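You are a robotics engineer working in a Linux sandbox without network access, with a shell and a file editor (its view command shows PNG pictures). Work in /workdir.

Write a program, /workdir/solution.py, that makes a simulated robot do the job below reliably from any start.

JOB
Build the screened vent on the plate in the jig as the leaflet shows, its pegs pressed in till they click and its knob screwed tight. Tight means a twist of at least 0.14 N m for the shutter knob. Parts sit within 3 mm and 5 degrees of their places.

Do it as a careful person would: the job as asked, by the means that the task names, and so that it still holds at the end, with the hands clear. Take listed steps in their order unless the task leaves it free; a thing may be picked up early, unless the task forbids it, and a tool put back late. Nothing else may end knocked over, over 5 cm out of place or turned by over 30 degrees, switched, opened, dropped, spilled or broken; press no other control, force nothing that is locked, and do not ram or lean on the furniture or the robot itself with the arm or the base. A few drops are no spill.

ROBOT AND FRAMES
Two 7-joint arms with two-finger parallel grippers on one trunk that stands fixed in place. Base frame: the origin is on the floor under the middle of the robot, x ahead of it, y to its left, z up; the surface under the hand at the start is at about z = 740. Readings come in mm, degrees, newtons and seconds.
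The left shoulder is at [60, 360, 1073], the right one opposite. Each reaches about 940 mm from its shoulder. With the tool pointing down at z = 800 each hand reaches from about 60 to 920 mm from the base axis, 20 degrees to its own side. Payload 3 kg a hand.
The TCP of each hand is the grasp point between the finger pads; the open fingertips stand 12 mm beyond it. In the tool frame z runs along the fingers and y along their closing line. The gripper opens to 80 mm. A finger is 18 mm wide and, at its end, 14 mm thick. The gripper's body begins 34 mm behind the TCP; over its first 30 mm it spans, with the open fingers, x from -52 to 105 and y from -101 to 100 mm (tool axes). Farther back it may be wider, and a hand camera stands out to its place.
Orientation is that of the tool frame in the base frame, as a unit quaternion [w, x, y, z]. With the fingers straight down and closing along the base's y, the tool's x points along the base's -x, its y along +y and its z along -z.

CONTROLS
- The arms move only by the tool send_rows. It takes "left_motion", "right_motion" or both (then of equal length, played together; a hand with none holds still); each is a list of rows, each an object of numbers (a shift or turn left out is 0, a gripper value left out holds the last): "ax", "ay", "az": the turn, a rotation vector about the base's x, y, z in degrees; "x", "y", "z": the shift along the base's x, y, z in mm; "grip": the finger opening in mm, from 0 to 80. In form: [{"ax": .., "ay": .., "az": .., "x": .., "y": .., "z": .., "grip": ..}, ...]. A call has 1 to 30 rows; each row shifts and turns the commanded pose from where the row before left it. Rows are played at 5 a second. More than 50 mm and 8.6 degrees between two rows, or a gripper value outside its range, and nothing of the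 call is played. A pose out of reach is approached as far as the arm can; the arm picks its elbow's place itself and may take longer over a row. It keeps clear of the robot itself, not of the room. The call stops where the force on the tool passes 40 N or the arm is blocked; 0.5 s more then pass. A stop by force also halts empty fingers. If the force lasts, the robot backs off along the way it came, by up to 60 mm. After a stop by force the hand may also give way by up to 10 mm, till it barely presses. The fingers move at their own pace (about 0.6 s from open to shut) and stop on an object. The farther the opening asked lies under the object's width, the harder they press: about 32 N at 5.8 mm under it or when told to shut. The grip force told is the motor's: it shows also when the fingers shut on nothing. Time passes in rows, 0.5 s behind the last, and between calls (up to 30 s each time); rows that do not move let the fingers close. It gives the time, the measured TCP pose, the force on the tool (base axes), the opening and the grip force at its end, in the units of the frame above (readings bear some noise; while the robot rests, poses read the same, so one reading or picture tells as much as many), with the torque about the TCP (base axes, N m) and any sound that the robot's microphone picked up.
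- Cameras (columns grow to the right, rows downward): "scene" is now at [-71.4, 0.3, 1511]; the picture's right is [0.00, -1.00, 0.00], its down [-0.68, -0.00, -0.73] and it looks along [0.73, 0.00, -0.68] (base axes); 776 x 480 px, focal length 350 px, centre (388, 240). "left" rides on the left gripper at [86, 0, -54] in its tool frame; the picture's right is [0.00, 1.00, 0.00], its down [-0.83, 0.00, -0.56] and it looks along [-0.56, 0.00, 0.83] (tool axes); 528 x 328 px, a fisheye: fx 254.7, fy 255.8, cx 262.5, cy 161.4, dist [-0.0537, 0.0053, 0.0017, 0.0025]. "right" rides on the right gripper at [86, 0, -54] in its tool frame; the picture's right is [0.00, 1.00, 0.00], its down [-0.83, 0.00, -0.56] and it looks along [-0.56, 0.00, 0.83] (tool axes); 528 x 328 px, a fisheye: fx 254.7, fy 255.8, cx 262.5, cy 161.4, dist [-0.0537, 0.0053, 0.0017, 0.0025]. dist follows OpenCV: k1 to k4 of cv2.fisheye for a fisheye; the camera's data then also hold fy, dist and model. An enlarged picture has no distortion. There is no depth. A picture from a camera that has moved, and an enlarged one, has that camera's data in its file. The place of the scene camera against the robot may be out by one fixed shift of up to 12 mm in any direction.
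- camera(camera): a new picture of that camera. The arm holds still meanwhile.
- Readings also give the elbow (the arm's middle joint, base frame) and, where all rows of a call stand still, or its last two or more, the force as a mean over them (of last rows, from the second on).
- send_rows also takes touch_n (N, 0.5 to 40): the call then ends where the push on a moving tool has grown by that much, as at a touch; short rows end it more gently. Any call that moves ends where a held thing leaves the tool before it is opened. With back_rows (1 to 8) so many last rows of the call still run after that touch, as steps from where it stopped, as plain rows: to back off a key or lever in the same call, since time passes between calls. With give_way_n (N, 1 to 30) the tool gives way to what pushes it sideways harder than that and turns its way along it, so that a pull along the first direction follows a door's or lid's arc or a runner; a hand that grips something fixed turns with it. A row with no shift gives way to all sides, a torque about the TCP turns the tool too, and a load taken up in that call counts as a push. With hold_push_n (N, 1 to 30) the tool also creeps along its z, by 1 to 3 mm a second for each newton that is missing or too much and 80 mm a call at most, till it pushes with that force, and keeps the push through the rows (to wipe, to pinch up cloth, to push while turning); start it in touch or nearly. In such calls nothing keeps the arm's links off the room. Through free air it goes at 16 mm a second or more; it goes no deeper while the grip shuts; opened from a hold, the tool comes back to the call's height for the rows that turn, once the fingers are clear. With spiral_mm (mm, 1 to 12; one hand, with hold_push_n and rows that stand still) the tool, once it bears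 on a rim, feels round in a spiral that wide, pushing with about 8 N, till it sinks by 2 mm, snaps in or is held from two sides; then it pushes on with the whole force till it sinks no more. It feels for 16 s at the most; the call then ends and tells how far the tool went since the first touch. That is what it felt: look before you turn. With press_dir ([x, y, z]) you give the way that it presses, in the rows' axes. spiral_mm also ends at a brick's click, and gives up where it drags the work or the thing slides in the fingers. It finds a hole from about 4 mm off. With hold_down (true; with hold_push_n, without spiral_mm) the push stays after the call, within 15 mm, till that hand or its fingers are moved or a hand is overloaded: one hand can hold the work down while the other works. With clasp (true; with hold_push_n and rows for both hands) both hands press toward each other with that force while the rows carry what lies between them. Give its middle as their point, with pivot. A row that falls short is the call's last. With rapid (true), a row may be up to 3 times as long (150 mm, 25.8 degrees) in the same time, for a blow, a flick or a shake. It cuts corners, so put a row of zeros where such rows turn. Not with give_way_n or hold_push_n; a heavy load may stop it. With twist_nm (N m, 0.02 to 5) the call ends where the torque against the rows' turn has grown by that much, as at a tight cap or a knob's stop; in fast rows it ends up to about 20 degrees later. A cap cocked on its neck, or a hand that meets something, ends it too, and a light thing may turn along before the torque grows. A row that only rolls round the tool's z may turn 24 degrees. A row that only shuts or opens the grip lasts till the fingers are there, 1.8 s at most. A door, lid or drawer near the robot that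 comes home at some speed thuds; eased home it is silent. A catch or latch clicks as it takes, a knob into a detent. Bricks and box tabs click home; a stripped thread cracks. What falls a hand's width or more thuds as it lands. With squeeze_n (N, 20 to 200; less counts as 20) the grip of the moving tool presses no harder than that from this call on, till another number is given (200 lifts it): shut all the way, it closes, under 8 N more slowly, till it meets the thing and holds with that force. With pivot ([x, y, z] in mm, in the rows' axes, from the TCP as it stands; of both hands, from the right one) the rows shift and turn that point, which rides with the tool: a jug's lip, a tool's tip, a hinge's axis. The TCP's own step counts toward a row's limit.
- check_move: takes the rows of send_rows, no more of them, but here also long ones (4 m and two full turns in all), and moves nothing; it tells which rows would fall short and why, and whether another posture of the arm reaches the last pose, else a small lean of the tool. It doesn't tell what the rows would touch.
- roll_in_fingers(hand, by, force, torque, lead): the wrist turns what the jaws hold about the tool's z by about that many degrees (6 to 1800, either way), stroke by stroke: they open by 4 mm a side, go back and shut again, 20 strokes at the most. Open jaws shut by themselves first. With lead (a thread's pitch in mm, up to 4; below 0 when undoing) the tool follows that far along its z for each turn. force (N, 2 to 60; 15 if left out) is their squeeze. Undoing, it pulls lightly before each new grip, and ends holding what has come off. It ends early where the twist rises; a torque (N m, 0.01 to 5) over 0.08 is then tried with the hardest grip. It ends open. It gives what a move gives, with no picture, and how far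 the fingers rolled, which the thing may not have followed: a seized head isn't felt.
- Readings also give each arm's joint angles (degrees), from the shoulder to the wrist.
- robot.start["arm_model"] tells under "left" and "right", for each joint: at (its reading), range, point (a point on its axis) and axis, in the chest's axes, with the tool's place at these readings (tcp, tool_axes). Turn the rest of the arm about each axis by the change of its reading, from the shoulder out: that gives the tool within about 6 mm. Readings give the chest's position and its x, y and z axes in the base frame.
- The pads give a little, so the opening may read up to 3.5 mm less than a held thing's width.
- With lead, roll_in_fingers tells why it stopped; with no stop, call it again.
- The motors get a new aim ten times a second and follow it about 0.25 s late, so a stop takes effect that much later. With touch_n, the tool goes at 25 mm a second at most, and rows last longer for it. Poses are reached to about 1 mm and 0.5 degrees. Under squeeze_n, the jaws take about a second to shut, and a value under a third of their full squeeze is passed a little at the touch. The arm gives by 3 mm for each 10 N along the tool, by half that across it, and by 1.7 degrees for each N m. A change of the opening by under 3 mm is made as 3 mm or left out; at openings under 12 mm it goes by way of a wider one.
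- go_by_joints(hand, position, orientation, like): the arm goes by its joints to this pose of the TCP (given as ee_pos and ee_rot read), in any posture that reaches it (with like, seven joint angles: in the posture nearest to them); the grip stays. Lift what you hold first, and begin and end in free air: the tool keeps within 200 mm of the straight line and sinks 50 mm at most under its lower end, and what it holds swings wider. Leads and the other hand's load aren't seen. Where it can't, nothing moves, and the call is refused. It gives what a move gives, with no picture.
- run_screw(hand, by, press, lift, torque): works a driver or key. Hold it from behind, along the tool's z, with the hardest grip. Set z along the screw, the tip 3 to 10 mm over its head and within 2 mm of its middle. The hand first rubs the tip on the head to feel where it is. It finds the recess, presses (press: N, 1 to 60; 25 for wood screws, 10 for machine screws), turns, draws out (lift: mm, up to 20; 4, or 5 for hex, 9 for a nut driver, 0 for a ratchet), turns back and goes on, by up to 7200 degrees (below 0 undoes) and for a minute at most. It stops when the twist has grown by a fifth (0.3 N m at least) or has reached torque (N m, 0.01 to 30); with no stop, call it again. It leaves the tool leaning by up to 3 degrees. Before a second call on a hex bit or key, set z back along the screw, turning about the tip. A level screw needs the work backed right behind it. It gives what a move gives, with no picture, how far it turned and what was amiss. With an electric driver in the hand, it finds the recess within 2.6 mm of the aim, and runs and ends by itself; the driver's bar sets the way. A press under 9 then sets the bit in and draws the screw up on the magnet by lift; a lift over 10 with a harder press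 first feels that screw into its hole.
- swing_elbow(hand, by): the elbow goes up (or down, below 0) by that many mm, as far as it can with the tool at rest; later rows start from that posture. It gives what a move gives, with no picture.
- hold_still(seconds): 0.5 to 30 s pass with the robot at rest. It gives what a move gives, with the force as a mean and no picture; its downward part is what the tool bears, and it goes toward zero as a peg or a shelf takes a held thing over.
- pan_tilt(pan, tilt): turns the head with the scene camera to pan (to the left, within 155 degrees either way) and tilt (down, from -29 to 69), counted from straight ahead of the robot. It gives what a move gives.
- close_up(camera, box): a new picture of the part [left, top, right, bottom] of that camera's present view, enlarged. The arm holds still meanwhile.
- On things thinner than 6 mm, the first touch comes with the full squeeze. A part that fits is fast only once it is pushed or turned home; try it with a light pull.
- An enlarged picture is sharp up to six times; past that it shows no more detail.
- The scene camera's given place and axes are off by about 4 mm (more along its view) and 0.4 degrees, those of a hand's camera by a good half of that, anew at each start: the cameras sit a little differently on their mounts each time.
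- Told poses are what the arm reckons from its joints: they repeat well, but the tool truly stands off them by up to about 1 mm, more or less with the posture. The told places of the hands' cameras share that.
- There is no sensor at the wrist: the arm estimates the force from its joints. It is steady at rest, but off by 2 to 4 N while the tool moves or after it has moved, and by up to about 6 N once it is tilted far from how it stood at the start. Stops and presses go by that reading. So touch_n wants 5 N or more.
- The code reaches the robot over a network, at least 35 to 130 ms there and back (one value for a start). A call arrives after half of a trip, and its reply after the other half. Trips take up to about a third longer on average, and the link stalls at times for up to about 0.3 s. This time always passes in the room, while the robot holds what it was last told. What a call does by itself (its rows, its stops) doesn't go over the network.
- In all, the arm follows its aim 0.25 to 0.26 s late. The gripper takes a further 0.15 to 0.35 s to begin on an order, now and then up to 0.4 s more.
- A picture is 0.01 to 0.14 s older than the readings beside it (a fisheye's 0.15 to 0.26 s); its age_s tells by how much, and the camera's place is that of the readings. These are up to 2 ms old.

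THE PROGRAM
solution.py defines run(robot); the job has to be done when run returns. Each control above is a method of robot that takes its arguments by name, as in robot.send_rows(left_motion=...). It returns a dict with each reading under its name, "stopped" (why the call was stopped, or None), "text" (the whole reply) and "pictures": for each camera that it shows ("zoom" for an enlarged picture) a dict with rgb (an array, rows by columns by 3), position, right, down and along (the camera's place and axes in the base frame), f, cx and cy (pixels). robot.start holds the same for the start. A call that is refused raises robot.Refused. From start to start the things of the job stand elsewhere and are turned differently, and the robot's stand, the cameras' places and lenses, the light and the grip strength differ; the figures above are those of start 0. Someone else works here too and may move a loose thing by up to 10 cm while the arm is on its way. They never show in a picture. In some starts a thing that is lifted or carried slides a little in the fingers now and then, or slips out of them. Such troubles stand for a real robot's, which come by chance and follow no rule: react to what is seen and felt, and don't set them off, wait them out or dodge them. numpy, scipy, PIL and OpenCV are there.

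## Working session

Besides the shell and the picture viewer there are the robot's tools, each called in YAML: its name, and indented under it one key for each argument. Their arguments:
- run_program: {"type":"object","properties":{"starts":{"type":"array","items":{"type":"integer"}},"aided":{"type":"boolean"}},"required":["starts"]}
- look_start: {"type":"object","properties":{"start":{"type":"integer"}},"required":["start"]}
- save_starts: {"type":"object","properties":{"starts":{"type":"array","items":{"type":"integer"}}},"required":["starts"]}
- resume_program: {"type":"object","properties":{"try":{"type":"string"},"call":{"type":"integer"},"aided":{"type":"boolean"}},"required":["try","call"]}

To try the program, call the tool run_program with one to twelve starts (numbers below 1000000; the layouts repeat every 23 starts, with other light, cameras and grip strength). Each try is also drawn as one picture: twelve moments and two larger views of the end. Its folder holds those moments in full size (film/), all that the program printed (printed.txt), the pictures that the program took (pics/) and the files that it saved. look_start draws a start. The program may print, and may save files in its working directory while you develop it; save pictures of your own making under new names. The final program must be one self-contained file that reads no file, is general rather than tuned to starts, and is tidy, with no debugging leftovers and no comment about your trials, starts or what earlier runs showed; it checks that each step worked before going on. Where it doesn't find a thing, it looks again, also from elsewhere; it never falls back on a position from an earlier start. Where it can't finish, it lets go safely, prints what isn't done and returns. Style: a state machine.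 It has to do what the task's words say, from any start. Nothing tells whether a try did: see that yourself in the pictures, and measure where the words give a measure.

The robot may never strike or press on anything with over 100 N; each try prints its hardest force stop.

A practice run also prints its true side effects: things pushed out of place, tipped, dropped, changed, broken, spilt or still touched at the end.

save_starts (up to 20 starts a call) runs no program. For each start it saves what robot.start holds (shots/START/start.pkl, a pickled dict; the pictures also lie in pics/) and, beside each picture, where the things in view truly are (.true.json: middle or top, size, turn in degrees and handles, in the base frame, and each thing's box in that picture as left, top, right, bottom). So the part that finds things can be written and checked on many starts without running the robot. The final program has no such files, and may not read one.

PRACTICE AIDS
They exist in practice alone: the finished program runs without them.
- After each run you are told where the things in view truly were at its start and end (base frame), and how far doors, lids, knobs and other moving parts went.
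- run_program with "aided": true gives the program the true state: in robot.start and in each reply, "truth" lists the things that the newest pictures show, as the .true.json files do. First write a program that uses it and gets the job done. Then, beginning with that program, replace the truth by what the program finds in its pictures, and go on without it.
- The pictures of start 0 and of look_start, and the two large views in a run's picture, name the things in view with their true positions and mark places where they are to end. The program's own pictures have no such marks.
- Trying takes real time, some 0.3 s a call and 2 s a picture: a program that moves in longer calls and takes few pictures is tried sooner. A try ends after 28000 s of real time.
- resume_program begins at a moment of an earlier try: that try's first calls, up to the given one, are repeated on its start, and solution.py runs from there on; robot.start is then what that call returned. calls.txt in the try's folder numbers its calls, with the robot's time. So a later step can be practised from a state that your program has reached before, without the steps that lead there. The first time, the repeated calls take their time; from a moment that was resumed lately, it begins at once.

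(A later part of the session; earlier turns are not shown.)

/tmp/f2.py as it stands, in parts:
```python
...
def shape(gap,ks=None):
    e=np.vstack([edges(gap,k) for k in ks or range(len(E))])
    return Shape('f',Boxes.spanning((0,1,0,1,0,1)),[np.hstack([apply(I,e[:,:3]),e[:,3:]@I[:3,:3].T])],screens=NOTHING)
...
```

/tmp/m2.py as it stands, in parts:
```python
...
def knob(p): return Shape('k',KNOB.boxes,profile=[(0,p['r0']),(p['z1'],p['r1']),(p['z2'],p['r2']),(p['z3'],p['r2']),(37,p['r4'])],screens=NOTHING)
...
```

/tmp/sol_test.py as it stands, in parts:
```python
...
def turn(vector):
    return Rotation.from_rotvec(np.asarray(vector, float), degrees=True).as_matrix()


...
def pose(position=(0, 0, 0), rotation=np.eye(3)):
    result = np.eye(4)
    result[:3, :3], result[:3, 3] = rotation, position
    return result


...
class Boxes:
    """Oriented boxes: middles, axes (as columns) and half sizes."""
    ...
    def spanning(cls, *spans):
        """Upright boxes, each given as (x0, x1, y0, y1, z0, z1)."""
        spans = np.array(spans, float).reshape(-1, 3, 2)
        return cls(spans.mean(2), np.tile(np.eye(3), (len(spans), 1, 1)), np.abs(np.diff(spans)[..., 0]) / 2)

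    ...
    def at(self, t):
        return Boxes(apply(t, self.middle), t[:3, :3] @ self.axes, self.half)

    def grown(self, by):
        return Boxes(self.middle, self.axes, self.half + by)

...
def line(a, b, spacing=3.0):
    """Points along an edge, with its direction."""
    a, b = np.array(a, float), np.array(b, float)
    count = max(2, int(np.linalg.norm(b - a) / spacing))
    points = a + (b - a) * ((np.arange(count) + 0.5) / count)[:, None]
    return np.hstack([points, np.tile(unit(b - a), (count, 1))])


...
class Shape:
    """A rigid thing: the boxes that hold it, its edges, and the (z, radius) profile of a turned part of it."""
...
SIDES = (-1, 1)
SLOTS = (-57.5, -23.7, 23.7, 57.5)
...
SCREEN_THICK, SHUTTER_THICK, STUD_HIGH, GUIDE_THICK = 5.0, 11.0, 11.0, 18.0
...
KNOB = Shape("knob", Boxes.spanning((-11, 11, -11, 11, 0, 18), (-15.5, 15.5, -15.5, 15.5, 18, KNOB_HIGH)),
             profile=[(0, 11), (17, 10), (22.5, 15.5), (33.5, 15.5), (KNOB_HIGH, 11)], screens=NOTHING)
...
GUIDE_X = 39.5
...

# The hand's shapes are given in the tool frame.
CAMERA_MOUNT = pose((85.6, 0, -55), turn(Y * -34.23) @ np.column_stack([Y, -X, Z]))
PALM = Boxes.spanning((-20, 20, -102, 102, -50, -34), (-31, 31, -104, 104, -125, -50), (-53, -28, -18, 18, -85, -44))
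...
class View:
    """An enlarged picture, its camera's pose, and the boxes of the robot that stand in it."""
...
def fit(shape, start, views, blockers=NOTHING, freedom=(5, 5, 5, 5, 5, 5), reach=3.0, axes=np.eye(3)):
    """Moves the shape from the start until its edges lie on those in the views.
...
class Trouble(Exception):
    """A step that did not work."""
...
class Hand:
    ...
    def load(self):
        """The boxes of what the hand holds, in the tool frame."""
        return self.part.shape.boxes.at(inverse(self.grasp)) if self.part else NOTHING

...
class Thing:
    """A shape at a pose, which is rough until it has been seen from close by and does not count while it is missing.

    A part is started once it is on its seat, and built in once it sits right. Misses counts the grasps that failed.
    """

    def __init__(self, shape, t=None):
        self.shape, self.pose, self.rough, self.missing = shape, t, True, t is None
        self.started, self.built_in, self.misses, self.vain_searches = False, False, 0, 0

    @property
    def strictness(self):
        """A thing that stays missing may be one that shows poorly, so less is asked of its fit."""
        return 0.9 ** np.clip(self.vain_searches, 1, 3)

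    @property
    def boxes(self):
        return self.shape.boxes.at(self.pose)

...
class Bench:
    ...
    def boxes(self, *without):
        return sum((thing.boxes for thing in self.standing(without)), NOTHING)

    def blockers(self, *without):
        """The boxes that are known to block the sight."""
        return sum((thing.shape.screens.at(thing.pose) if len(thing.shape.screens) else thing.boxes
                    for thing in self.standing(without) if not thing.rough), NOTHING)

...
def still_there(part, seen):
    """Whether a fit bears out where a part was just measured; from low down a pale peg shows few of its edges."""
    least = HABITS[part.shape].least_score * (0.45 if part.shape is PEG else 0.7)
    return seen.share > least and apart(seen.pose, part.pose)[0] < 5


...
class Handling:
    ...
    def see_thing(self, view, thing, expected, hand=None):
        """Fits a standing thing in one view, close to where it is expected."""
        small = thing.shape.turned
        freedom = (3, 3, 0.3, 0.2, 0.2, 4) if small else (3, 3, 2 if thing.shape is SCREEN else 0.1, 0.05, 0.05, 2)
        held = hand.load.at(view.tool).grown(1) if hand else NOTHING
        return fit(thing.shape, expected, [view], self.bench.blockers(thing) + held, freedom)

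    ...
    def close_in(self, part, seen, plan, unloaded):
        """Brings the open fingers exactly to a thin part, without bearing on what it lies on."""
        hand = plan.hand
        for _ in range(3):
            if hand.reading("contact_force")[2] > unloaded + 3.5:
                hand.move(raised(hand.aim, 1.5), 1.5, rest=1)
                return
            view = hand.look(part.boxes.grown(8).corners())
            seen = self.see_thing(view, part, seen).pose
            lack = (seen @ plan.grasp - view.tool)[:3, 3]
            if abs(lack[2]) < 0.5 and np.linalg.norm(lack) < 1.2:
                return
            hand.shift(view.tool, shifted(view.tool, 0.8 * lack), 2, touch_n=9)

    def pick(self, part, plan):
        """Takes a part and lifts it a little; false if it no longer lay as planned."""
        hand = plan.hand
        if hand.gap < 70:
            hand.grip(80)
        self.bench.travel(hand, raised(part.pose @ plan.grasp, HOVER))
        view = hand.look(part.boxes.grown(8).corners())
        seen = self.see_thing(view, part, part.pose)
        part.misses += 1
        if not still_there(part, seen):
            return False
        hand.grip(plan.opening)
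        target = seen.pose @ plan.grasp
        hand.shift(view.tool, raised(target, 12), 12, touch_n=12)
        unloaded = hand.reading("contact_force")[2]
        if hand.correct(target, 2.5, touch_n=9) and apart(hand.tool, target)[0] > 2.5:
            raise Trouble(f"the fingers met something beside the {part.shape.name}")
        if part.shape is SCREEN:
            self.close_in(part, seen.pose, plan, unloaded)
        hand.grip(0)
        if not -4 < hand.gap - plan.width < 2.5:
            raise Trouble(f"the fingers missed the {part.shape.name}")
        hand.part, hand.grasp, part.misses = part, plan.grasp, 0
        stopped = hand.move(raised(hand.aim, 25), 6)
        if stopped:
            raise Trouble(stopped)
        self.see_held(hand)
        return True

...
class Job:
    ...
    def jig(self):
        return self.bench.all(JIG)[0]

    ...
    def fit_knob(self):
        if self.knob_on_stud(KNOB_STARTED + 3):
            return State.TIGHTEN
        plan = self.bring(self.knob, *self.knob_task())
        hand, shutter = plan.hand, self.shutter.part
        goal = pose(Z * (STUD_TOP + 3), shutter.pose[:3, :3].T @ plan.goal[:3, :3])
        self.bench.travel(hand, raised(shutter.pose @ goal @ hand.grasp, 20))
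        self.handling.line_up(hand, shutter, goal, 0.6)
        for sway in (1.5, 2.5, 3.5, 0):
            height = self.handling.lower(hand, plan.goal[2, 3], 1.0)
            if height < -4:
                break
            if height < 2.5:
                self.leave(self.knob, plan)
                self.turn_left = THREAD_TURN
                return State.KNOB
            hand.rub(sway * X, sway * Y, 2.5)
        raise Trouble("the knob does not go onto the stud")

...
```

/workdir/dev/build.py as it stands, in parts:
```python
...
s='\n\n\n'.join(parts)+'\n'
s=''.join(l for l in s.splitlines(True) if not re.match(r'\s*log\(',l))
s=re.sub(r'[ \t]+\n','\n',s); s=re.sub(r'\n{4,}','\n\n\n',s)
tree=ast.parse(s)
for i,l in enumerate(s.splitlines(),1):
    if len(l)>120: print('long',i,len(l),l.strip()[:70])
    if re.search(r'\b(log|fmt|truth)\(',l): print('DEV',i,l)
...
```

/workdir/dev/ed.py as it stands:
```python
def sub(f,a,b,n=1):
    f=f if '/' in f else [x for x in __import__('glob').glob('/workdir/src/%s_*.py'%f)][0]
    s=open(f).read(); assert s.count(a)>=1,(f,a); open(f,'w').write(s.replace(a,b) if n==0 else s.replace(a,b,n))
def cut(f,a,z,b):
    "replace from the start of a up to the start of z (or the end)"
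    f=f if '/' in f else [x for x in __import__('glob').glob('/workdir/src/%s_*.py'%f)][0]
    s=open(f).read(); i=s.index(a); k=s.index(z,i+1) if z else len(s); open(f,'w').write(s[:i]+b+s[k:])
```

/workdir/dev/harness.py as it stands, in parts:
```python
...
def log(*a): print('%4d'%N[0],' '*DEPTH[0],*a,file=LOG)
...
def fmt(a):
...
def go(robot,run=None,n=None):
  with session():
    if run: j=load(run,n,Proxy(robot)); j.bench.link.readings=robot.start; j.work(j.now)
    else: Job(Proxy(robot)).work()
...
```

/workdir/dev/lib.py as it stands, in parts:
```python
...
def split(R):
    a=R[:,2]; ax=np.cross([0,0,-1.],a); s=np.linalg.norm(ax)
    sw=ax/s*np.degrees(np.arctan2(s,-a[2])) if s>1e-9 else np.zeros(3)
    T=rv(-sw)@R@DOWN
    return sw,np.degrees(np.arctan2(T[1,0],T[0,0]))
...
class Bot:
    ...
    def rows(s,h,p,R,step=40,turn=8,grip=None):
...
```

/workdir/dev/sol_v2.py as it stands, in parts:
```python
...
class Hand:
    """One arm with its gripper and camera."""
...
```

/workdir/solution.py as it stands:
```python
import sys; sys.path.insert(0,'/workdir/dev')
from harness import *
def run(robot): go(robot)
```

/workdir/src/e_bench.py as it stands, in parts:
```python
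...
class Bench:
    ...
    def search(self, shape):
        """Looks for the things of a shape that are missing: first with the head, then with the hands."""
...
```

```bash
cd /workdir; cat > dev/knobstat.py <<'E'
import pickle,numpy as np,glob,re,os,sys
for d in sorted(glob.glob('/workdir/runs/%s*'%sys.argv[1])):
    if not os.path.exists(d+'/log.txt'): continue
    L=open(d+'/log.txt').read().split('\n'); st=None; last=None; H=[]; out=[]; pg=[]; S=[]
    for l in L:
        if 'STATE' in l or 'TROUBLE' in l:
            if st=='PEGS' and H: pg.append(len(H))
            if st=='KNOB' and H and last:
                try:
                    p=pickle.load(open(d+'/v/%04d.pkl'%last,'rb')); T={t['name']:np.array(t['centre']) for t in p['truth']}
                    el=np.degrees(np.arcsin(p['tool'][2,0])); az=np.degrees(np.arctan2(p['tool'][1,0],p['tool'][0,0]))
                    out.append('lean%.0f az%.0f %s n%d'%(el,az,(T['shutter knob']-T['slotted shutter'])[:2].astype(int),len(H)))
                except Exception as e: pass
            H=[];last=None
            if 'STATE' in l: st=l.split()[-1]
        if ' lack ' in l: last=int(l.split()[0])
        if ' height ' in l: H.append(l.split()[-1])
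        m=re.search(r' stroke (-?\d+) (\d+)',l)
        if m and int(m.group(1))<=0: S.append(m.group(2))
    print(d[14:],' | '.join(out),'pegs',pg,'confirm',S)
E
python dev/knobstat.py 037; dev/st 037_start62;  n=$(grep TROUBLE runs/037_start62/log.txt | head -1 | awk '{print $1}'); W=200 dev/lg 037_start62 $((n-16)) $((n+1)); grep -h "its limit" runs/037*/log.txt | cut -c1-150
```

```text
037_start52 lean30 az15 [ 4 -1] n4 pegs [1, 1, 1, 1] confirm ['1', '18']
037_start59 lean30 az15 [4 0] n4 pegs [1, 1, 1, 1] confirm ['1', '9']
037_start61 lean30 az-15 [ 1 -1] n1 pegs [1, 1, 1, 2] confirm ['1', '2']
037_start62 lean30 az-1 [2 0] n2 pegs [1, 1, 1, 1] confirm ['6', '4']
037_start63 lean30 az-0 [1 0] n1 pegs [2, 1, 2, 1] confirm ['0', '0']
037_start64 lean30 az15 [3 0] n3 pegs [2, 1, 1, 1] confirm ['1', '1']
037_start66 lean30 az-44 [ 3 -1] n4 pegs [1, 2, 1, 1] confirm ['0', '0']
037_start68 lean30 az-0 [3 0] n3 pegs [2, 1, 1, 4] confirm ['2', '4']
037_start62: 0:SURVEY [J94] 160:SCREEN [T220] 307 331 338:SHUTTER 360 366:CLEAR 386 405 405:FAR_GUIDE 434 441:NEAR_GUIDE 481 486:PEGS 507 518 523 564 576 582 624 635 640 [F672] 682 694 700 700:KNOB 734 744:TIGHTEN 872:CHECK 890 
 0 STATE SURVEY
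 205 seen 1 Fit 0.75/0.79 <479.7 110.9 739.5 y59.9 z[-0.0, -0.01, 1.0]> [480.0, 110.0, 742.0] yaw60.0 tilt0 [740.0, 745.0]
 207 seen 2 Fit 0.78/0.80 <479.5 111.1 738.9 y60.2> [480.0, 110.0, 742.0] yaw60.0 tilt0 [740.0, 745.0]
 207 tight 0.0
 207 = plan_direct Plan 1.5 right g<17.0 0.0 14.5 y0.0 z[-0.5, 0.0, -0.87]> op55 goal<810.3 -31.2 766.8 y-89.8> 
 207 pick screen<479.9 111.1 740.0 y60.2> Plan 1.5 right g<17.0 0.0 14.5 y0.0 z[-0.5, 0.0, -0.87]> op55 goal<810.3 -31.2 766.8 y-89.8>
 210 = see_thing Fit 0.71/0.76 <480.0 110.4 739.4 y60.3> 
 212 > right 6 {'touch_n': 12} [489.8, 126.3, 766.2] F [-1.4, -0.6, 1.3] T [0.25, -0.11, 0.24] gap 55.1 
 213 > right 8 {'touch_n': 9} [488.2, 125.3, 755.0] F [0.2, 0.4, 3.2] T [0.1, -0.11, 0.1] gap 54.9 
 214 = see_thing Fit 0.02/0.02 <479.9 112.4 737.7 y61.1> 
 215 > right 5 {'touch_n': 9} [487.9, 125.2, 755.0] F [-1.2, -1.2, 1.4] T [0.1, 0.04, 0.11] gap 55.1 stopped in row 4 (right hand): the force on the tool changed by as much as was asked; the commanded
 216 = see_thing Fit 0.01/0.02 <480.6 113.3 738.4 y61.5> 
 217 > right 5 {'touch_n': 9} [488.0, 125.3, 755.0] F [-0.4, 0.1, 1.7] T [0.08, 0.03, 0.16] gap 55.1 stopped in row 3 (right hand): the force on the tool changed by as much as was asked; the commanded
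 218 = see_thing Fit 0.01/0.01 <481.6 115.0 737.0 y61.2> 
 219 > right 6 {'touch_n': 9} [488.1, 125.4, 755.0] F [-0.3, 0.5, 0.5] T [0.08, 0.16, 0.26] gap 55.1 stopped in row 3 (right hand): the force on the tool changed by as much as was asked; the commanded
 220 TROUBLE the fingers missed the screen
 221 take_stock 
 369    > send_rows left 25 {'touch_n': 33.0} [855.8, 53.2, 813.1] F [0.3, 0.0, -0.4] T [-0.05, -0.08, 0.18] gap 10.0 heard: snap | stops so far: 1, t
 672      > send_rows right 1 {} [478.1, 112.7, 755.1] F [-0.2, 0.5, -0.6] T [0.18, 0.3, 0.11] gap 18.2 stops so far: 1, the hardest at 40 N | stopped
```

```bash
cd /workdir && W=260 dev/lg 037_start62 664 676; python - <<'E'
import pickle,numpy as np,cv2,re,glob
ims=[]
for d in sorted(glob.glob('runs/037_*')):
    L=open(d+'/log.txt').read().split('\n'); st=None; ns=[]
    for l in L:
        if 'STATE' in l: st=l.split()[-1]
        if st=='KNOB' and ' lack ' in l: ns.append(int(l.split()[0]))
    n=ns[-1]; p=pickle.load(open(d+'/v/%04d.pkl'%n,'rb')); T={t['name']:t for t in p['truth']}
    print(d[14:],n,'knob est-true',(p['best']['knob'][0][:3,3]-[*T['shutter knob']['centre'][:2],T['shutter knob']['foot_top_z'][0]]).round(1),'tilt',T['shutter knob']['tilt'],'shutter',(p['best']['shutter'][0][:3,3]-[*T['slotted shutter']['centre'][:2],768]).round(1),[round(v[1],2) for v in p['best'].values()])
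    if d[-2:] in('52','59','66'): ims.append(cv2.imread(d+'/v/%04d.jpg'%n))
ims.append(cv2.imread('runs/037_start62/v/0214.jpg'))
cv2.imwrite('/tmp/a.png',np.hstack([cv2.resize(i,(480,480)) for i in ims]))
E
```

```text
 0 STATE SURVEY
 665 seen 2 Fit 0.58/0.62 <477.4 114.0 748.2 y-58.3 z[0.52, -0.84, 0.14]> [471.0, 126.0, 747.0] yaw172.0 tilt82 [735.0, 759.0]
 665 tight 0.0
 665 = plan_direct Plan 0.2 right g<-5.8 0.0 3.1 y-180.0 z[0.81, 0.0, -0.59]> op26 goal<767.1 53.7 808.0 y0.2> 
 665 pick peg<477.3 113.9 748.0 y-58.3 z[0.52, -0.84, 0.14]> Plan 0.2 right g<-5.8 0.0 3.1 y-180.0 z[0.81, 0.0, -0.59]> op26 goal<767.1 53.7 808.0 y0.2>
 668 = see_thing Fit 0.37/0.37 <477.5 114.7 747.8 y-58.2 z[0.52, -0.84, 0.14]> 
 670 > right 6 {'touch_n': 12} [479.4, 112.3, 766.9] F [-0.6, 0.3, -0.7] T [0.13, 0.19, 0.24] gap 26.0 
 671 > right 9 {'touch_n': 9} [479.2, 113.1, 755.1] F [0.3, 1.0, 1.4] T [0.0, 0.35, 0.12] gap 26.0 
 672 > right 1 {} [478.1, 112.7, 755.1] F [-0.2, 0.5, -0.6] T [0.18, 0.3, 0.11] gap 18.2 stops so far: 1, the hardest at 40 N | stopped in row 1 (right hand): the force on the tool passed its limit at 40 N (the readings are from after the stop); the commanded 
 675 held Fit 0.55/0.65 <476.8 115.4 775.3 y-58.2 z[0.52, -0.84, 0.15]> moved <-1.8 0.1 -0.6 y-0.0>
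52 585 knob est-true [ 0.3 -0.9 -0.4] tilt 0 shutter [ 4.8 -1.7 -0.2] [np.float64(0.55), np.float64(0.5)]
59 513 knob est-true [-0.2 -1.1  0.3] tilt 0 shutter [ 3.8 -1.1 -0.2] [np.float64(0.61), np.float64(0.47)]
61 461 knob est-true [-1.3  1.3 -0.3] tilt 0 shutter [ 0.   0.5 -0.4] [np.float64(0.65), np.float64(0.46)]
62 728 knob est-true [-0.6  1.5 -1.8] tilt 1 shutter [ 0.8  1.3 -0.7] [np.float64(0.56), np.float64(0.58)]
63 610 knob est-true [-0.5 -0.5 -0.9] tilt 2 shutter [ 0.9 -0.7 -0.1] [np.float64(0.44), np.float64(0.59)]
64 518 knob est-true [-0.5 -0.1 -0.4] tilt 0 shutter [ 2.8 -0.1 -0.2] [np.float64(0.57), np.float64(0.52)]
66 460 knob est-true [-1.4  1.3  0.3] tilt 0 shutter [ 2.   0.5 -0.1] [np.float64(0.6), np.float64(0.6)]
68 480 knob est-true [-0.9  0.7 -1. ] tilt 2 shutter [ 2.2  0.4 -0.2] [np.float64(0.51), np.float64(0.58)]
```

View /tmp/a.png

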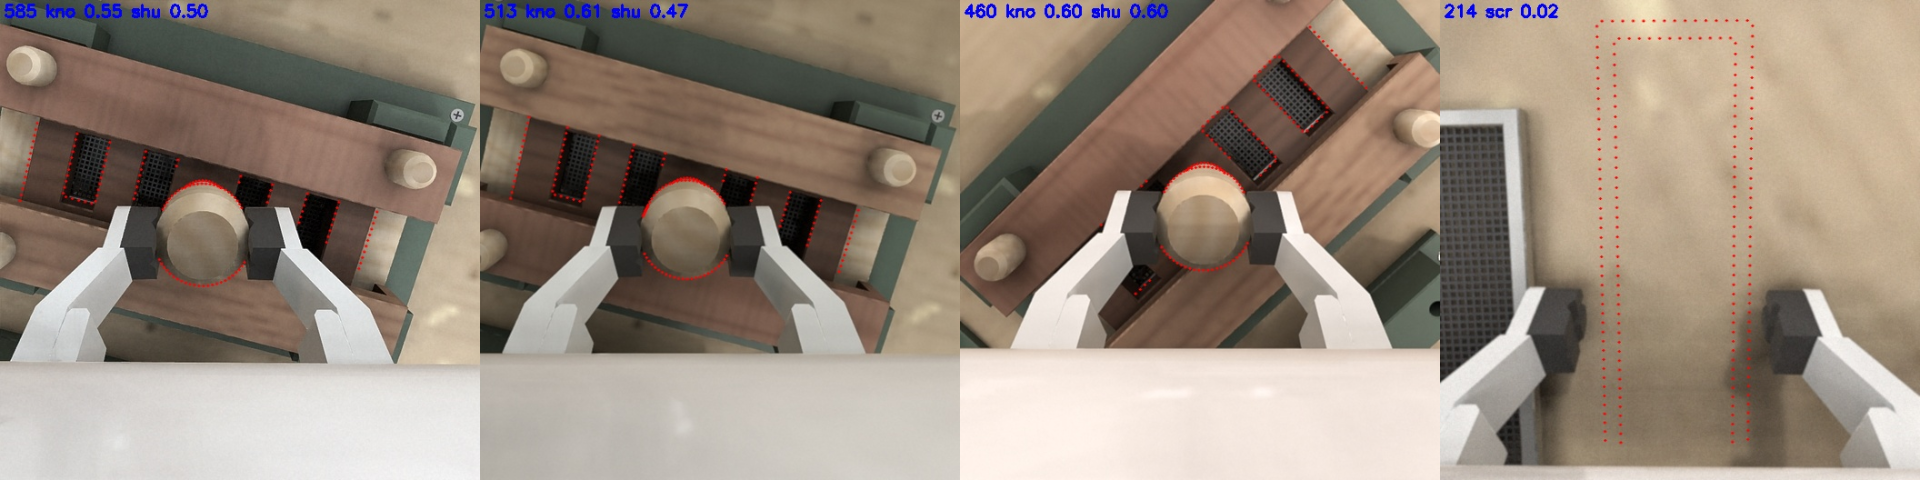

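```bash
cd /workdir && PYTHONPATH=dev python - <<'E'
from ed import *
sub('b','''
# The hand's shapes''','''SHUTTER_IN_GUIDES = Shape(
    "shutter in guides",
    Boxes.spanning((-85, 85, -27, 27, 0, SHUTTER_THICK),
                   *[(-110, 110, a * (GUIDE_X - 17.65), a * (GUIDE_X + 17.65), 0, GUIDE_THICK) for a in SIDES]),
    [line((x, -18, SHUTTER_THICK), (x, 18, SHUTTER_THICK), 2) for x in (-85, 85, *np.add.outer(SLOTS, (-8, 8)).flat)]
    + [line((-70, y, GUIDE_THICK), (70, y, GUIDE_THICK))
       for y in np.outer(SIDES, (GUIDE_X - 17.65, GUIDE_X + 17.65)).flat])

# The hand's shapes''')
sub('e','''    A part is started once it is on its seat, and built in once it sits right. Misses counts the grasps that failed.
    """

    def __init__(self, shape, t=None):
        self.shape, self.pose, self.rough, self.missing = shape, t, True, t is None
''','''    A part is started once it is on its seat, and built in once it sits right. Misses counts the grasps that failed.
    Members are the things that it is put together from, if any.
    """

    def __init__(self, shape, t=None, members=()):
        self.shape, self.pose, self.members, self.rough, self.missing = shape, t, members, True, t is None
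''')
sub('g','self.bench.blockers(thing) + held, freedom)','self.bench.blockers(thing, *thing.members) + held, freedom)')
sub('h','''        hand, shutter = plan.hand, self.shutter.part
        goal = ''','''        hand, members = plan.hand, [seat.part for seat in (self.shutter, self.far_guide, self.near_guide)]
        shutter = Thing(SHUTTER_IN_GUIDES, self.jig.pose @ pose(self.knob.place * Y, turn(Z * 90)), members)
        goal = ''')
sub('g','''            seen = self.see_thing(view, part, seen).pose
            lack = (seen @ plan.grasp - view.tool)[:3, 3]
''','''            seen = self.see_thing(view, part, seen.pose)
            if not still_there(part, seen):
                raise Trouble(f"the {part.shape.name} is not between the fingers")
            lack = (seen.pose @ plan.grasp - view.tool)[:3, 3]
''')
sub('g','self.close_in(part, seen.pose, plan, unloaded)','self.close_in(part, seen, plan, unloaded)')
E
python dev/build.py /tmp/sol_test.py
cat > /tmp/w/t9.py <<'E'
import sys; sys.path.insert(0,'/workdir/dev')
from core import *
import pickle,glob,re
for d in sorted(glob.glob('/workdir/runs/03[67]_*')):
    L=open(d+'/log.txt').read().split('\n'); st=None; ns=[]
    for l in L:
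        if 'STATE' in l: st=l.split()[-1]
        if st=='KNOB' and ' lack ' in l: ns.append(int(l.split()[0]))
    n=ns[-1]; p=pickle.load(open(d+'/v/%04d.pkl'%n,'rb')); T={t['name']:t for t in p['truth']}
    v=View(dict(rgb=p['rgb'],f=p['f'],cx=p['cx'],cy=p['cy']),p['camera'],Boxes(*p['blockers']),p['tool'])
    held=KNOB.boxes.at(p['best']['knob'][0]).grown(1); s=np.array(T['slotted shutter']['centre'][:2]); out=[]
    ke=p['best']['knob'][0][:2,3]-T['shutter knob']['centre'][:2]
    for off in ((0,0),(2,2),(-2,-2)):
        F=fit(SHUTTER_IN_GUIDES,pose((*(s+off),767.8),turn(Z*90)),[v],held,(3,3,0.1,0.05,0.05,2))
        out.append('%s %.2f'%((F.pose[:2,3]-s-ke).round(1),F.score))
    print(d[14:],'old',(p['best']['shutter'][0][:2,3]-s-ke).round(1),out)
E
python /tmp/w/t9.py; grep -h "see_thing" runs/03[4-7]*/log.txt | grep -E " 7(3[89]|4[01]|5[2-6])\.[0-9] y" | sed -E 's/.*Fit [0-9.]+\/([0-9.]+).*/\1/' | sort | head -12 | tr '\n' ' '
```

```text
1992 lines
036_start48 old [ 1.3 -0.9] ['[-2.  -0.9] 0.59', '[-2.  -0.9] 0.59', '[-2.  -0.9] 0.59']
036_start52 old [-0.5 -1.2] ['[-0.8 -1.3] 0.61', '[-0.8 -1.3] 0.61', '[-0.9 -1.3] 0.61']
036_start53 old [ 2.  -0.6] ['[-0.8 -0.5] 0.59', '[-0.8 -0.5] 0.60', '[-0.8 -0.5] 0.60']
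036_start54 old [-1.  -1.5] ['[-1.  -1.5] 0.57', '[-1.  -1.5] 0.57', '[-1.  -1.5] 0.57']
036_start55 old [-4.3 -0.1] ['[-2.4 -0.1] 0.57', '[-2.4 -0.1] 0.57', '[-2.4 -0.1] 0.57']
036_start56 old [-5.1 -0.7] ['[-3.5 -0.7] 0.56', '[-3.5 -0.7] 0.56', '[-3.5 -0.7] 0.56']
036_start57 old [ 1.8 -0.7] ['[-1.3 -0.6] 0.60', '[-1.3 -0.6] 0.60', '[-1.3 -0.6] 0.60']
036_start58 old [-0.9 -0.8] ['[-0.8 -0.7] 0.60', '[-0.8 -0.7] 0.59', '[-0.8 -0.7] 0.59']
037_start52 old [ 4.5 -0.8] ['[ 0.3 -0.7] 0.69', '[ 0.3 -0.7] 0.69', '[ 0.3 -0.7] 0.69']
037_start59 old [4. 0.] ['[0.1 0.1] 0.71', '[0.1 0.1] 0.71', '[0.1 0.1] 0.71']
037_start61 old [ 1.3 -0.8] ['[ 0.7 -0.8] 0.70', '[ 0.7 -0.8] 0.70', '[ 0.7 -0.8] 0.70']
037_start62 old [ 1.4 -0.2] ['[-0.6 -0.2] 0.66', '[-0.6 -0.2] 0.66', '[-0.6 -0.2] 0.66']
037_start63 old [ 1.4 -0.3] ['[-0.8 -0.2] 0.71', '[-0.8 -0.2] 0.71', '[-0.8 -0.2] 0.71']
037_start64 old [ 3.3 -0. ] ['[ 0.1 -0. ] 0.71', '[ 0.1 -0. ] 0.71', '[ 0.1 -0. ] 0.71']
037_start66 old [ 3.4 -0.8] ['[ 0.5 -0.9] 0.61', '[ 0.5 -0.9] 0.61', '[ 0.5 -0.9] 0.61']
037_start68 old [ 3.  -0.3] ['[ 0.5 -0.3] 0.70', '[ 0.5 -0.3] 0.70', '[ 0.5 -0.3] 0.70']
0.01 0.02 0.03 0.04 0.18 0.28 0.29 0.31 0.36 0.40 0.41 0.41 
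```

```bash
cd /workdir && python dev/build.py dev/sol_v2.py && cat >> dev/harness.py <<'E'
def drops(robot,**wanted):
    "dev only: lets parts go in mid-travel to practise the recovery; wanted = shape name -> chance per travel, most drops"
    rng=np.random.default_rng(int(abs(robot.start['right_ee_pos'][0]*1000+robot.start['left_ee_pos'][1]*10))); left={k:v[1] for k,v in wanted.items()}
    _travel,_play=Hand.travel,Hand.play; armed=[False]
    def travel(s,*a):
        n=s.part.shape.name if s.part else None
        armed[0]=bool(left.get(n)) and rng.random()<wanted[n][0]
        try: return _travel(s,*a)
        finally: armed[0]=False
    def play(s,rows,**o):
        if armed[0] and len(rows)>7:
            armed[0]=False; left[s.part.shape.name]-=1; k=int(rng.integers(1,len(rows)-4)); rows=[dict(r) for r in rows[:k+4]]; rows[k]['grip']=min(80,s.gap+12)
            _play(s,rows,**o); _play(s,[{'grip':0}]); s.aim=s.tool; log('DROP',s.part.shape.name,fmt(s.tool)); return 'dropped '+s.part.shape.name
        return _play(s,rows,**o)
    Hand.travel,Hand.play=travel,play
E
cat > solution.py <<'E'
import sys; sys.path.insert(0,'/workdir/dev')
from harness import *
def run(robot):
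    drops(robot,knob=(0.9,2),peg=(0.35,2),guide=(0.5,1),shutter=(0.4,1),screen=(0.4,1)); go(robot)
E
```

```text
1992 lines
```

run_program:
  starts: [69,71,73,78,79,89]
  aided: true

```text
start 69: the program ran to its end; ended at 5390 s after 2237 calls; force stops 0; side effects: none; picture: runs/038_start69/film.png
truly, at the start (base frame, mm): insect screen middle [810.0, 188.0, 756.0], turned 0.0 degrees; slotted shutter middle [726.0, 310.0, 759.0], turned 122.0 degrees; rebated guide middle [777.0, -210.0, 749.0], turned -4.0 degrees; rebated guide middle [844.0, -379.0, 749.0], turned 128.0 degrees; headed peg middle [571.0, -111.0, 747.0], turned -136.0 degrees; headed peg middle [591.0, -180.0, 747.0], turned -86.0 degrees; headed peg middle [593.0, 170.0, 747.0], turned -179.0 degrees; headed peg middle [700.0, -30.0, 747.0], turned -73.0 degrees; shutter knob middle [657.0, -303.0, 758.0], turned -9.0 degrees; vent plate middle [810.0, -30.0, 760.0], turned -90.0 degrees
truly, at the end (base frame, mm): insect screen middle [811.0, -30.0, 765.0], turned -90.0 degrees; slotted shutter middle [811.0, -30.0, 779.0], turned -90.0 degrees; rebated guide middle [771.0, -30.0, 777.0], turned 90.0 degrees; rebated guide middle [850.0, -30.0, 777.0], turned -90.0 degrees; headed peg middle [767.0, 54.0, 777.0], turned -168.0 degrees; headed peg middle [767.0, -116.0, 777.0], turned 171.0 degrees; headed peg middle [853.0, -116.0, 777.0], turned -97.0 degrees; headed peg middle [853.0, 54.0, 778.0], turned 138.0 degrees; shutter knob middle [642.0, -145.0, 758.0], turned 47.0 degrees
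the screen: dropped screen
the far guide: dropped guide
the knob: dropped knob
the knob: a knob is missing
the knob: a knob is missing
the knob: a knob is missing
the knob: a knob is missing
the knob: a knob is missing
the knob: a knob is missing
the knob: a knob is missing
the knob: a knob is missing
the knob: a knob is missing
the knob: a knob is missing
the knob: a knob is missing
Not done: the knob, tightening the knob, the last check

start 71: the program ran to its end; ended at 5193 s after 2109 calls; force stops 0; side effects: none; picture: runs/038_start71/film.png
truly, at the start (base frame, mm): insect screen middle [810.0, 288.0, 756.0], turned 0.0 degrees; slotted shutter middle [758.0, 427.0, 761.0], turned 117.0 degrees; rebated guide middle [765.0, -151.0, 749.0], turned 13.0 degrees; rebated guide middle [853.0, -237.0, 749.0], turned 2.0 degrees; headed peg middle [558.0, -61.0, 747.0], turned 176.0 degrees; headed peg middle [659.0, -64.0, 747.0], turned -129.0 degrees; headed peg middle [697.0, 94.0, 747.0], turned -23.0 degrees; headed peg middle [625.0, 275.0, 747.0], turned 112.0 degrees; shutter knob middle [586.0, 78.0, 758.0], turned 37.0 degrees; vent plate middle [810.0, 70.0, 760.0], turned -90.0 degrees
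truly, at the end (base frame, mm): insect screen middle [810.0, 69.0, 765.0], turned -90.0 degrees; slotted shutter middle [810.0, 70.0, 779.0], turned -90.0 degrees; rebated guide middle [850.0, 70.0, 777.0], turned -90.0 degrees; rebated guide middle [771.0, 70.0, 777.0], turned 90.0 degrees; headed peg middle [853.0, 155.0, 777.0], turned -28.0 degrees; headed peg middle [767.0, 155.0, 777.0], turned 110.0 degrees; headed peg middle [767.0, -15.0, 777.0], turned 109.0 degrees; headed peg middle [853.0, -15.0, 777.0], turned -107.0 degrees; shutter knob middle [807.0, 90.0, 793.0], turned 86.0 degrees
the shutter: dropped shutter
clearing the room round the jig: dropped peg
clearing the room round the jig: dropped peg
the knob: dropped knob
the knob: a knob is missing
the knob: a knob is missing
the knob: a knob is missing
the knob: a knob is missing
the knob: a knob is missing
the knob: a knob is missing
the knob: a knob is missing
the knob: a knob is missing
the knob: a knob is missing
the knob: a knob is missing
the knob: a knob is missing
Not done: the knob, tightening the knob, the last check

start 73: the program ran to its end; ended at 6756 s after 3146 calls; force stops 1, the hardest at 40 N; side effects: none; picture: runs/038_start73/film.png
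truly, at the start (base frame, mm): insect screen middle [810.0, 388.0, 756.0], turned 0.0 degrees; slotted shutter middle [790.0, 492.0, 765.0], turned -46.0 degrees; rebated guide middle [700.0, -37.0, 749.0], turned 8.0 degrees; rebated guide middle [800.0, -134.0, 749.0], turned 12.0 degrees; headed peg middle [662.0, 94.0, 749.0], turned -36.0 degrees; headed peg middle [667.0, 393.0, 747.0], turned -145.0 degrees; headed peg middle [751.0, 317.0, 754.0], turned 115.0 degrees; headed peg middle [625.0, 202.0, 747.0], turned -140.0 degrees; shutter knob middle [909.0, 194.0, 758.0], turned -14.0 degrees
truly, at the end (base frame, mm): insect screen middle [810.0, 170.0, 765.0], turned -90.0 degrees; slotted shutter middle [810.0, 171.0, 779.0], turned -90.0 degrees; rebated guide middle [771.0, 170.0, 777.0], turned 90.0 degrees; rebated guide middle [850.0, 170.0, 777.0], turned -90.0 degrees; headed peg middle [853.0, 255.0, 777.0], turned -137.0 degrees; headed peg middle [853.0, 85.0, 777.0], turned -152.0 degrees; headed peg middle [635.0, 211.0, 747.0], turned -162.0 degrees; headed peg middle [767.0, 85.0, 777.0], turned 75.0 degrees; shutter knob middle [817.0, 202.0, 789.0], turned -13.0 degrees
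clearing the room round the jig: dropped peg
clearing the room round the jig: dropped peg
clearing the room round the jig: dropped knob
the far guide: dropped guide
the far guide: stopped in row 4 (left hand): the force on the tool changed by as much as was asked; the commanded pose now lies on the row's line, as far along as the tool got
the far guide: the guide is no longer where it was
the near guide: the guide does not go down between the posts
the near guide: the guide does not go down between the posts
the near guide: the guide does not go down between the posts
the pegs: the fingers met something beside the peg
the pegs: the fingers met something beside the peg
the pegs: the fingers met something beside the peg
the pegs: the fingers met something beside the peg
the pegs: the fingers met something beside the peg
the pegs: the fingers met something beside the peg
the pegs: the fingers met something beside the peg
the pegs: the fingers met something beside the peg
the pegs: the fingers met something beside the peg
the pegs: the fingers met something beside the peg
the pegs: the fingers met something beside the peg
the pegs: go_by_joints was refused: it found no way there; nothing moved
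Not done: the pegs, the knob, tightening the knob, the last check

start 78: the program ran to its end; ended at 2017 s after 932 calls; force stops 0; side effects: none; picture: runs/038_start78/film.png
truly, at the start (base frame, mm): insect screen middle [810.0, 138.0, 756.0], turned 0.0 degrees; slotted shutter middle [775.0, 230.0, 765.0], turned -33.0 degrees; rebated guide middle [834.0, -249.0, 749.0], turned 2.0 degrees; rebated guide middle [697.0, -378.0, 749.0], turned -26.0 degrees; headed peg middle [620.0, -160.0, 747.0], turned -160.0 degrees; headed peg middle [740.0, 73.0, 747.0], turned -57.0 degrees; headed peg middle [653.0, -255.0, 747.0], turned 143.0 degrees; headed peg middle [577.0, 31.0, 747.0], turned 170.0 degrees; shutter knob middle [569.0, -57.0, 758.0], turned 170.0 degrees; vent plate middle [810.0, -80.0, 760.0], turned -90.0 degrees
truly, at the end (base frame, mm): insect screen middle [810.0, -81.0, 765.0], turned 90.0 degrees; slotted shutter middle [811.0, -81.0, 779.0], turned 90.0 degrees; rebated guide middle [770.0, -80.0, 777.0], turned 90.0 degrees; rebated guide middle [850.0, -81.0, 777.0], turned -90.0 degrees; headed peg middle [767.0, -165.0, 777.0], turned 160.0 degrees; headed peg middle [853.0, -165.0, 777.0], turned -140.0 degrees; headed peg middle [767.0, 5.0, 777.0], turned -74.0 degrees; headed peg middle [853.0, 5.0, 777.0], turned -24.0 degrees; shutter knob middle [811.0, -81.0, 797.0], turned -54.0 degrees
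the shutter: dropped shutter
the near guide: dropped guide
the pegs: dropped peg
the pegs: dropped peg
The vent is built.

start 79: the program ran to its end; ended at 1663 s after 794 calls; force stops 0; side effects: none; picture: runs/038_start79/film.png
truly, at the start (base frame, mm): insect screen middle [810.0, 288.0, 756.0], turned 0.0 degrees; slotted shutter middle [699.0, 371.0, 751.0], turned -93.0 degrees; rebated guide middle [850.0, -137.0, 749.0], turned 178.0 degrees; rebated guide middle [814.0, -230.0, 749.0], turned -14.0 degrees; headed peg middle [579.0, 90.0, 747.0], turned 73.0 degrees; headed peg middle [566.0, 164.0, 747.0], turned -174.0 degrees; headed peg middle [619.0, -160.0, 747.0], turned 146.0 degrees; headed peg middle [654.0, -50.0, 747.0], turned 18.0 degrees; shutter knob middle [613.0, 3.0, 758.0], turned -69.0 degrees; vent plate middle [810.0, 70.0, 760.0], turned -90.0 degrees
truly, at the end (base frame, mm): insect screen middle [810.0, 69.0, 765.0], turned -90.0 degrees; slotted shutter middle [810.0, 69.0, 779.0], turned 90.0 degrees; rebated guide middle [770.0, 70.0, 777.0], turned 90.0 degrees; rebated guide middle [850.0, 69.0, 777.0], turned -90.0 degrees; headed peg middle [767.0, 155.0, 777.0], turned 63.0 degrees; headed peg middle [853.0, 155.0, 777.0], turned 162.0 degrees; headed peg middle [767.0, -15.0, 777.0], turned -126.0 degrees; headed peg middle [853.0, -15.0, 777.0], turned -132.0 degrees; shutter knob middle [810.0, 69.0, 797.0], turned -123.0 degrees
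the pegs: dropped peg
the pegs: dropped peg
the knob: dropped knob
the knob: dropped knob
The vent is built.

start 89: the program ran to its end; ended at 1181 s after 678 calls; force stops 0; side effects: none; picture: runs/038_start89/film.png
truly, at the start (base frame, mm): insect screen middle [810.0, 88.0, 756.0], turned 0.0 degrees; slotted shutter middle [859.0, 236.0, 761.0], turned 65.0 degrees; rebated guide middle [876.0, -348.0, 749.0], turned 34.0 degrees; rebated guide middle [560.0, -330.0, 749.0], turned 64.0 degrees; headed peg middle [586.0, -148.0, 747.0], turned -73.0 degrees; headed peg middle [596.0, -30.0, 747.0], turned -85.0 degrees; headed peg middle [637.0, -105.0, 747.0], turned -166.0 degrees; headed peg middle [696.0, -409.0, 747.0], turned 92.0 degrees; shutter knob middle [707.0, -276.0, 758.0], turned -31.0 degrees; vent plate middle [810.0, -130.0, 760.0], turned -90.0 degrees
truly, at the end (base frame, mm): insect screen middle [810.0, -130.0, 765.0], turned 90.0 degrees; slotted shutter middle [810.0, -132.0, 777.0], turned 89.0 degrees; rebated guide middle [876.0, -348.0, 749.0], turned 34.0 degrees; rebated guide middle [560.0, -330.0, 749.0], turned 64.0 degrees; headed peg middle [586.0, -148.0, 747.0], turned -73.0 degrees; headed peg middle [592.0, -32.0, 747.0], turned -105.0 degrees; headed peg middle [637.0, -105.0, 747.0], turned -166.0 degrees; headed peg middle [696.0, -409.0, 747.0], turned 92.0 degrees; shutter knob middle [707.0, -276.0, 758.0], turned -31.0 degrees
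the shutter: dropped shutter
the shutter: stopped in row 5 (left hand): the held thing left the tool; the commanded pose is now the measured one
the shutter: stopped in row 5 (right hand): the force on the tool changed by as much as was asked; the commanded pose now lies on the row's line, as far along as the tool got
Not done: the shutter, clearing the room round the jig, the far guide, the near guide, the pegs, the knob, tightening the knob, the last check
```

```bash
cd /workdir && python - <<'E'
import glob,re,os,pickle,numpy as np
for d in sorted(glob.glob('runs/0[23]*')):
    if not os.path.exists(d+'/log.txt'): continue
    L=open(d+'/log.txt').read().split('\n'); part=None
    for i,l in enumerate(L):
        m=re.search(r' pick (\w+)<([-\d.]+) ([-\d.]+)',l)
        if m: part=m.groups(); pn=int(l.split()[0])
        if ('left the tool' in l and '>' in l) or ' DROP ' in l:
            n=int(l.split()[0]); m=re.search(r'send_rows \w+ (\d+) (\{.*?\}) (\[.*?\])',l); r=re.search(r'row (\d+)',l)
            after=None
            for f in sorted(glob.glob(d+'/v/*.pkl')):
                if n<int(f[-8:-4])<n+12:
                    T=[t for t in pickle.load(open(f,'rb')).get('truth') or [] if part and part[0] in t['name'] and (part[0]!='shutter' or 'slot' in t['name'])]
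                    if T:
                        at=np.array(eval(m.group(3))) if m else np.array([float(x) for x in re.search(r'<(\S+) (\S+) (\S+)',l).groups()])
                        t=min(T,key=lambda t:np.linalg.norm(t['centre']-at)); after=(t['centre'],t['tilt'])
            print(d[5:],n,part and '%s(%.0f,%.0f)'%(part[0],float(part[1]),float(part[2])),'+%d'%(n-pn), (r.group(1)+'/'+m.group(1),np.round(eval(m.group(3))).astype(int).tolist()) if m else l.split('DROP')[1][:32],after)
E
```

```text
022_start0 409 knob(656,-303) +130 ('9/17', [812, -31, 815]) None
024_start0 360 shutter(653,276) +8 ('7/7', [629, 319, 780]) ([654.0, 279.0, 751.0], 0)
028_start1 190 peg(754,134) +10 ('4/7', [479, 165, 780]) ([497.0, 189.0, 747.0], 82)
028_start2 182 peg(694,110) +9 ('9/15', [571, 95, 810]) ([603.0, 160.0, 747.0], 82)
028_start4 239 guide(800,-134) +7 ('6/7', [800, -132, 778]) ([799.0, -124.0, 749.0], 0)
029_start8 170 peg(768,119) +11 ('11/18', [568, 119, 813]) ([607.0, 117.0, 747.0], 82)
029_start8 247 guide(897,-302) +10 ('8/24', [753, -264, 816]) ([827.0, -275.0, 749.0], 0)
029_start8 456 peg(613,-276) +9 ('5/15', [576, -227, 804]) ([596.0, -232.0, 747.0], 82)
030_start10 271 peg(479,3) +10 ('21/30', [645, -47, 833]) ([601.0, -39.0, 747.0], 82)
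030_start10 402 peg(631,-154) +10 ('8/18', [707, -73, 847]) ([686.0, -64.0, 747.0], 82)
030_start11 263 guide(794,-276) +7 ('6/7', [776, -272, 787]) ([793.0, -276.0, 749.0], 0)
030_start11 367 peg(478,-110) +11 ('11/30', [568, -77, 814]) ([528.0, -2.0, 747.0], 82)
030_start12 165 peg(766,123) +9 ('18/19', [466, 56, 802]) ([484.0, 56.0, 747.0], 82)
030_start12 377 guide(834,-400) +11 ('5/29', [830, -351, 811]) ([837.0, -395.0, 749.0], 0)
030_start12 518 peg(470,-55) +7 ('7/7', [470, -55, 781]) ([444.0, -31.0, 747.0], 82)
030_start13 138 shutter(849,352) +7 ('7/7', [817, 317, 792]) ([847.0, 353.0, 760.0], 6)
033_start21 146 shutter(478,114) +11 ('26/30', [638, -136, 823]) ([605.0, -142.0, 751.0], 0)
035_start21 636 knob(478,-1) +9 ('10/30', [563, -35, 828]) ([542.0, -26.0, 758.0], 0)
035_start21 660 knob(541,-26) +10 ('7/19', [625, -58, 831]) ([589.0, -45.0, 758.0], 0)
035_start46 239 guide(844,-379) +9 ('10/30', [760, -262, 818]) ([777.0, -210.0, 749.0], 0)
035_start46 423 peg(480,-55) +9 ('11/30', [552, -70, 811]) ([523.0, -55.0, 747.0], 82)
035_start47 419 peg(478,-112) +10 ('17/30', [576, -4, 822]) ([542.0, 53.0, 747.0], 82)
035_start47 572 peg(546,38) +12 ('5/30', [552, 15, 806]) ([530.0, -14.0, 747.0], 82)
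035_start51 380 peg(475,-113) +10 ('12/30', [595, -50, 817]) ([634.0, -5.0, 747.0], 82)
036_start48 258 peg(693,110) +9 ('15/15', [484, 96, 796]) ([479.0, 86.0, 747.0], 82)
036_start48 378 guide(853,-236) +9 ('6/24', [725, -215, 814]) ([817.0, -215.0, 749.0], 0)
036_start52 311 peg(482,111) +10 ('13/30', [539, 46, 815]) ([565.0, 11.0, 747.0], 82)
036_start55 411 peg(623,-147) +9 ('12/12', [480, -110, 798]) ([523.0, -78.0, 747.0], 82)
036_start57 385 peg(481,1) +10 ('3/30', [490, -6, 802]) ([483.0, 27.0, 747.0], 82)
037_start52 147 peg(745,227) +9 ('18/18', [466, 110, 798]) ([466.0, 110.0, 747.0], 82)
037_start52 215 guide(728,-290) +9 ('7/7', [642, -247, 790]) ([726.0, -288.0, 749.0], 0)
037_start52 449 peg(480,-1) +11 ('3/20', [497, -1, 804]) ([483.0, -25.0, 747.0], 82)
037_start63 170 shutter(675,340) +9 ('6/30', [631, 307, 804]) ([656.0, 328.0, 751.0], 0)
037_start63 221 shutter(656,327) +7 ('7/7', [657, 326, 781]) ([661.0, 329.0, 751.0], 0)
038_start69 125 screen(810,188) +13  screen <682.2 110.3 823.2 y6.9  ([642.0, 117.0, 753.0], 8)
038_start69 392 guide(842,-381) +10  guide <821.6 -151.0 837.0 y-67. ([749.0, -83.0, 784.0], 6)
038_start69 703 knob(656,-304) +10  knob <781.2 -78.8 858.1 y-210.5 ([642.0, -145.0, 758.0], 180)
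038_start71 168 shutter(758,426) +11  shutter <766.3 373.7 813.2 y-41 ([757.0, 419.0, 761.0], 7)
038_start71 254 peg(655,-49) +12  peg <503.1 -53.5 815.3 y-88.2 z ([507.0, -62.0, 747.0], 82)
038_start71 317 peg(694,108) +10  peg <570.0 94.6 810.0 y-5.2 z[- ([622.0, 85.0, 747.0], 82)
038_start71 708 knob(585,78) +10  knob <807.3 70.3 852.4 y-180.0  ([807.0, 90.0, 793.0], 100)
038_start73 315 peg(656,79) +10  peg <504.3 60.5 814.7 y-92.7 z[ ([549.0, 95.0, 747.0], 82)
038_start73 372 peg(752,329) +10  peg <589.7 230.6 810.8 y-93.8 z ([613.0, 199.0, 747.0], 82)
038_start73 419 knob(910,193) +10  knob <755.2 183.9 848.4 y-167.9 ([815.0, 199.0, 789.0], 58)
038_start73 653 guide(700,-38) +11  guide <697.5 8.1 815.1 y-11.7 z ([704.0, -35.0, 749.0], 0)
038_start78 143 shutter(775,230) +10  shutter <690.8 211.0 812.8 y-32 ([738.0, 227.0, 761.0], 7)
038_start78 313 guide(833,-248) +10  guide <796.3 -185.7 844.9 y39.5 ([833.0, -249.0, 749.0], 0)
038_start78 411 peg(652,-268) +10  peg <800.5 -202.2 845.0 y-87.3  ([775.0, -237.0, 747.0], 82)
038_start78 465 peg(583,17) +11  peg <676.4 -122.3 832.0 y-20.0  ([620.0, -160.0, 747.0], 82)
038_start79 303 peg(564,86) +12  peg <717.7 167.2 840.0 y75.2 z[ ([566.0, 164.0, 747.0], 82)
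038_start79 371 peg(478,53) +11  peg <558.2 120.0 818.8 y-64.7 z ([572.0, 115.0, 747.0], 82)
038_start79 544 knob(612,4) +11  knob <804.9 69.9 865.0 y-179.9  ([771.0, 72.0, 804.0], 0)
038_start79 592 knob(770,72) +11  knob <658.8 123.5 844.0 y-20.1  ([671.0, 117.0, 784.0], 0)
038_start89 148 shutter(481,110) +11  shutter <705.0 -54.6 818.7 y81. ([615.0, -6.0, 751.0], 154)
038_start89 315 shutter(481,0) +11 ('5/6', [485, 0, 815]) ([469.0, 1.0, 751.0], 154)
```

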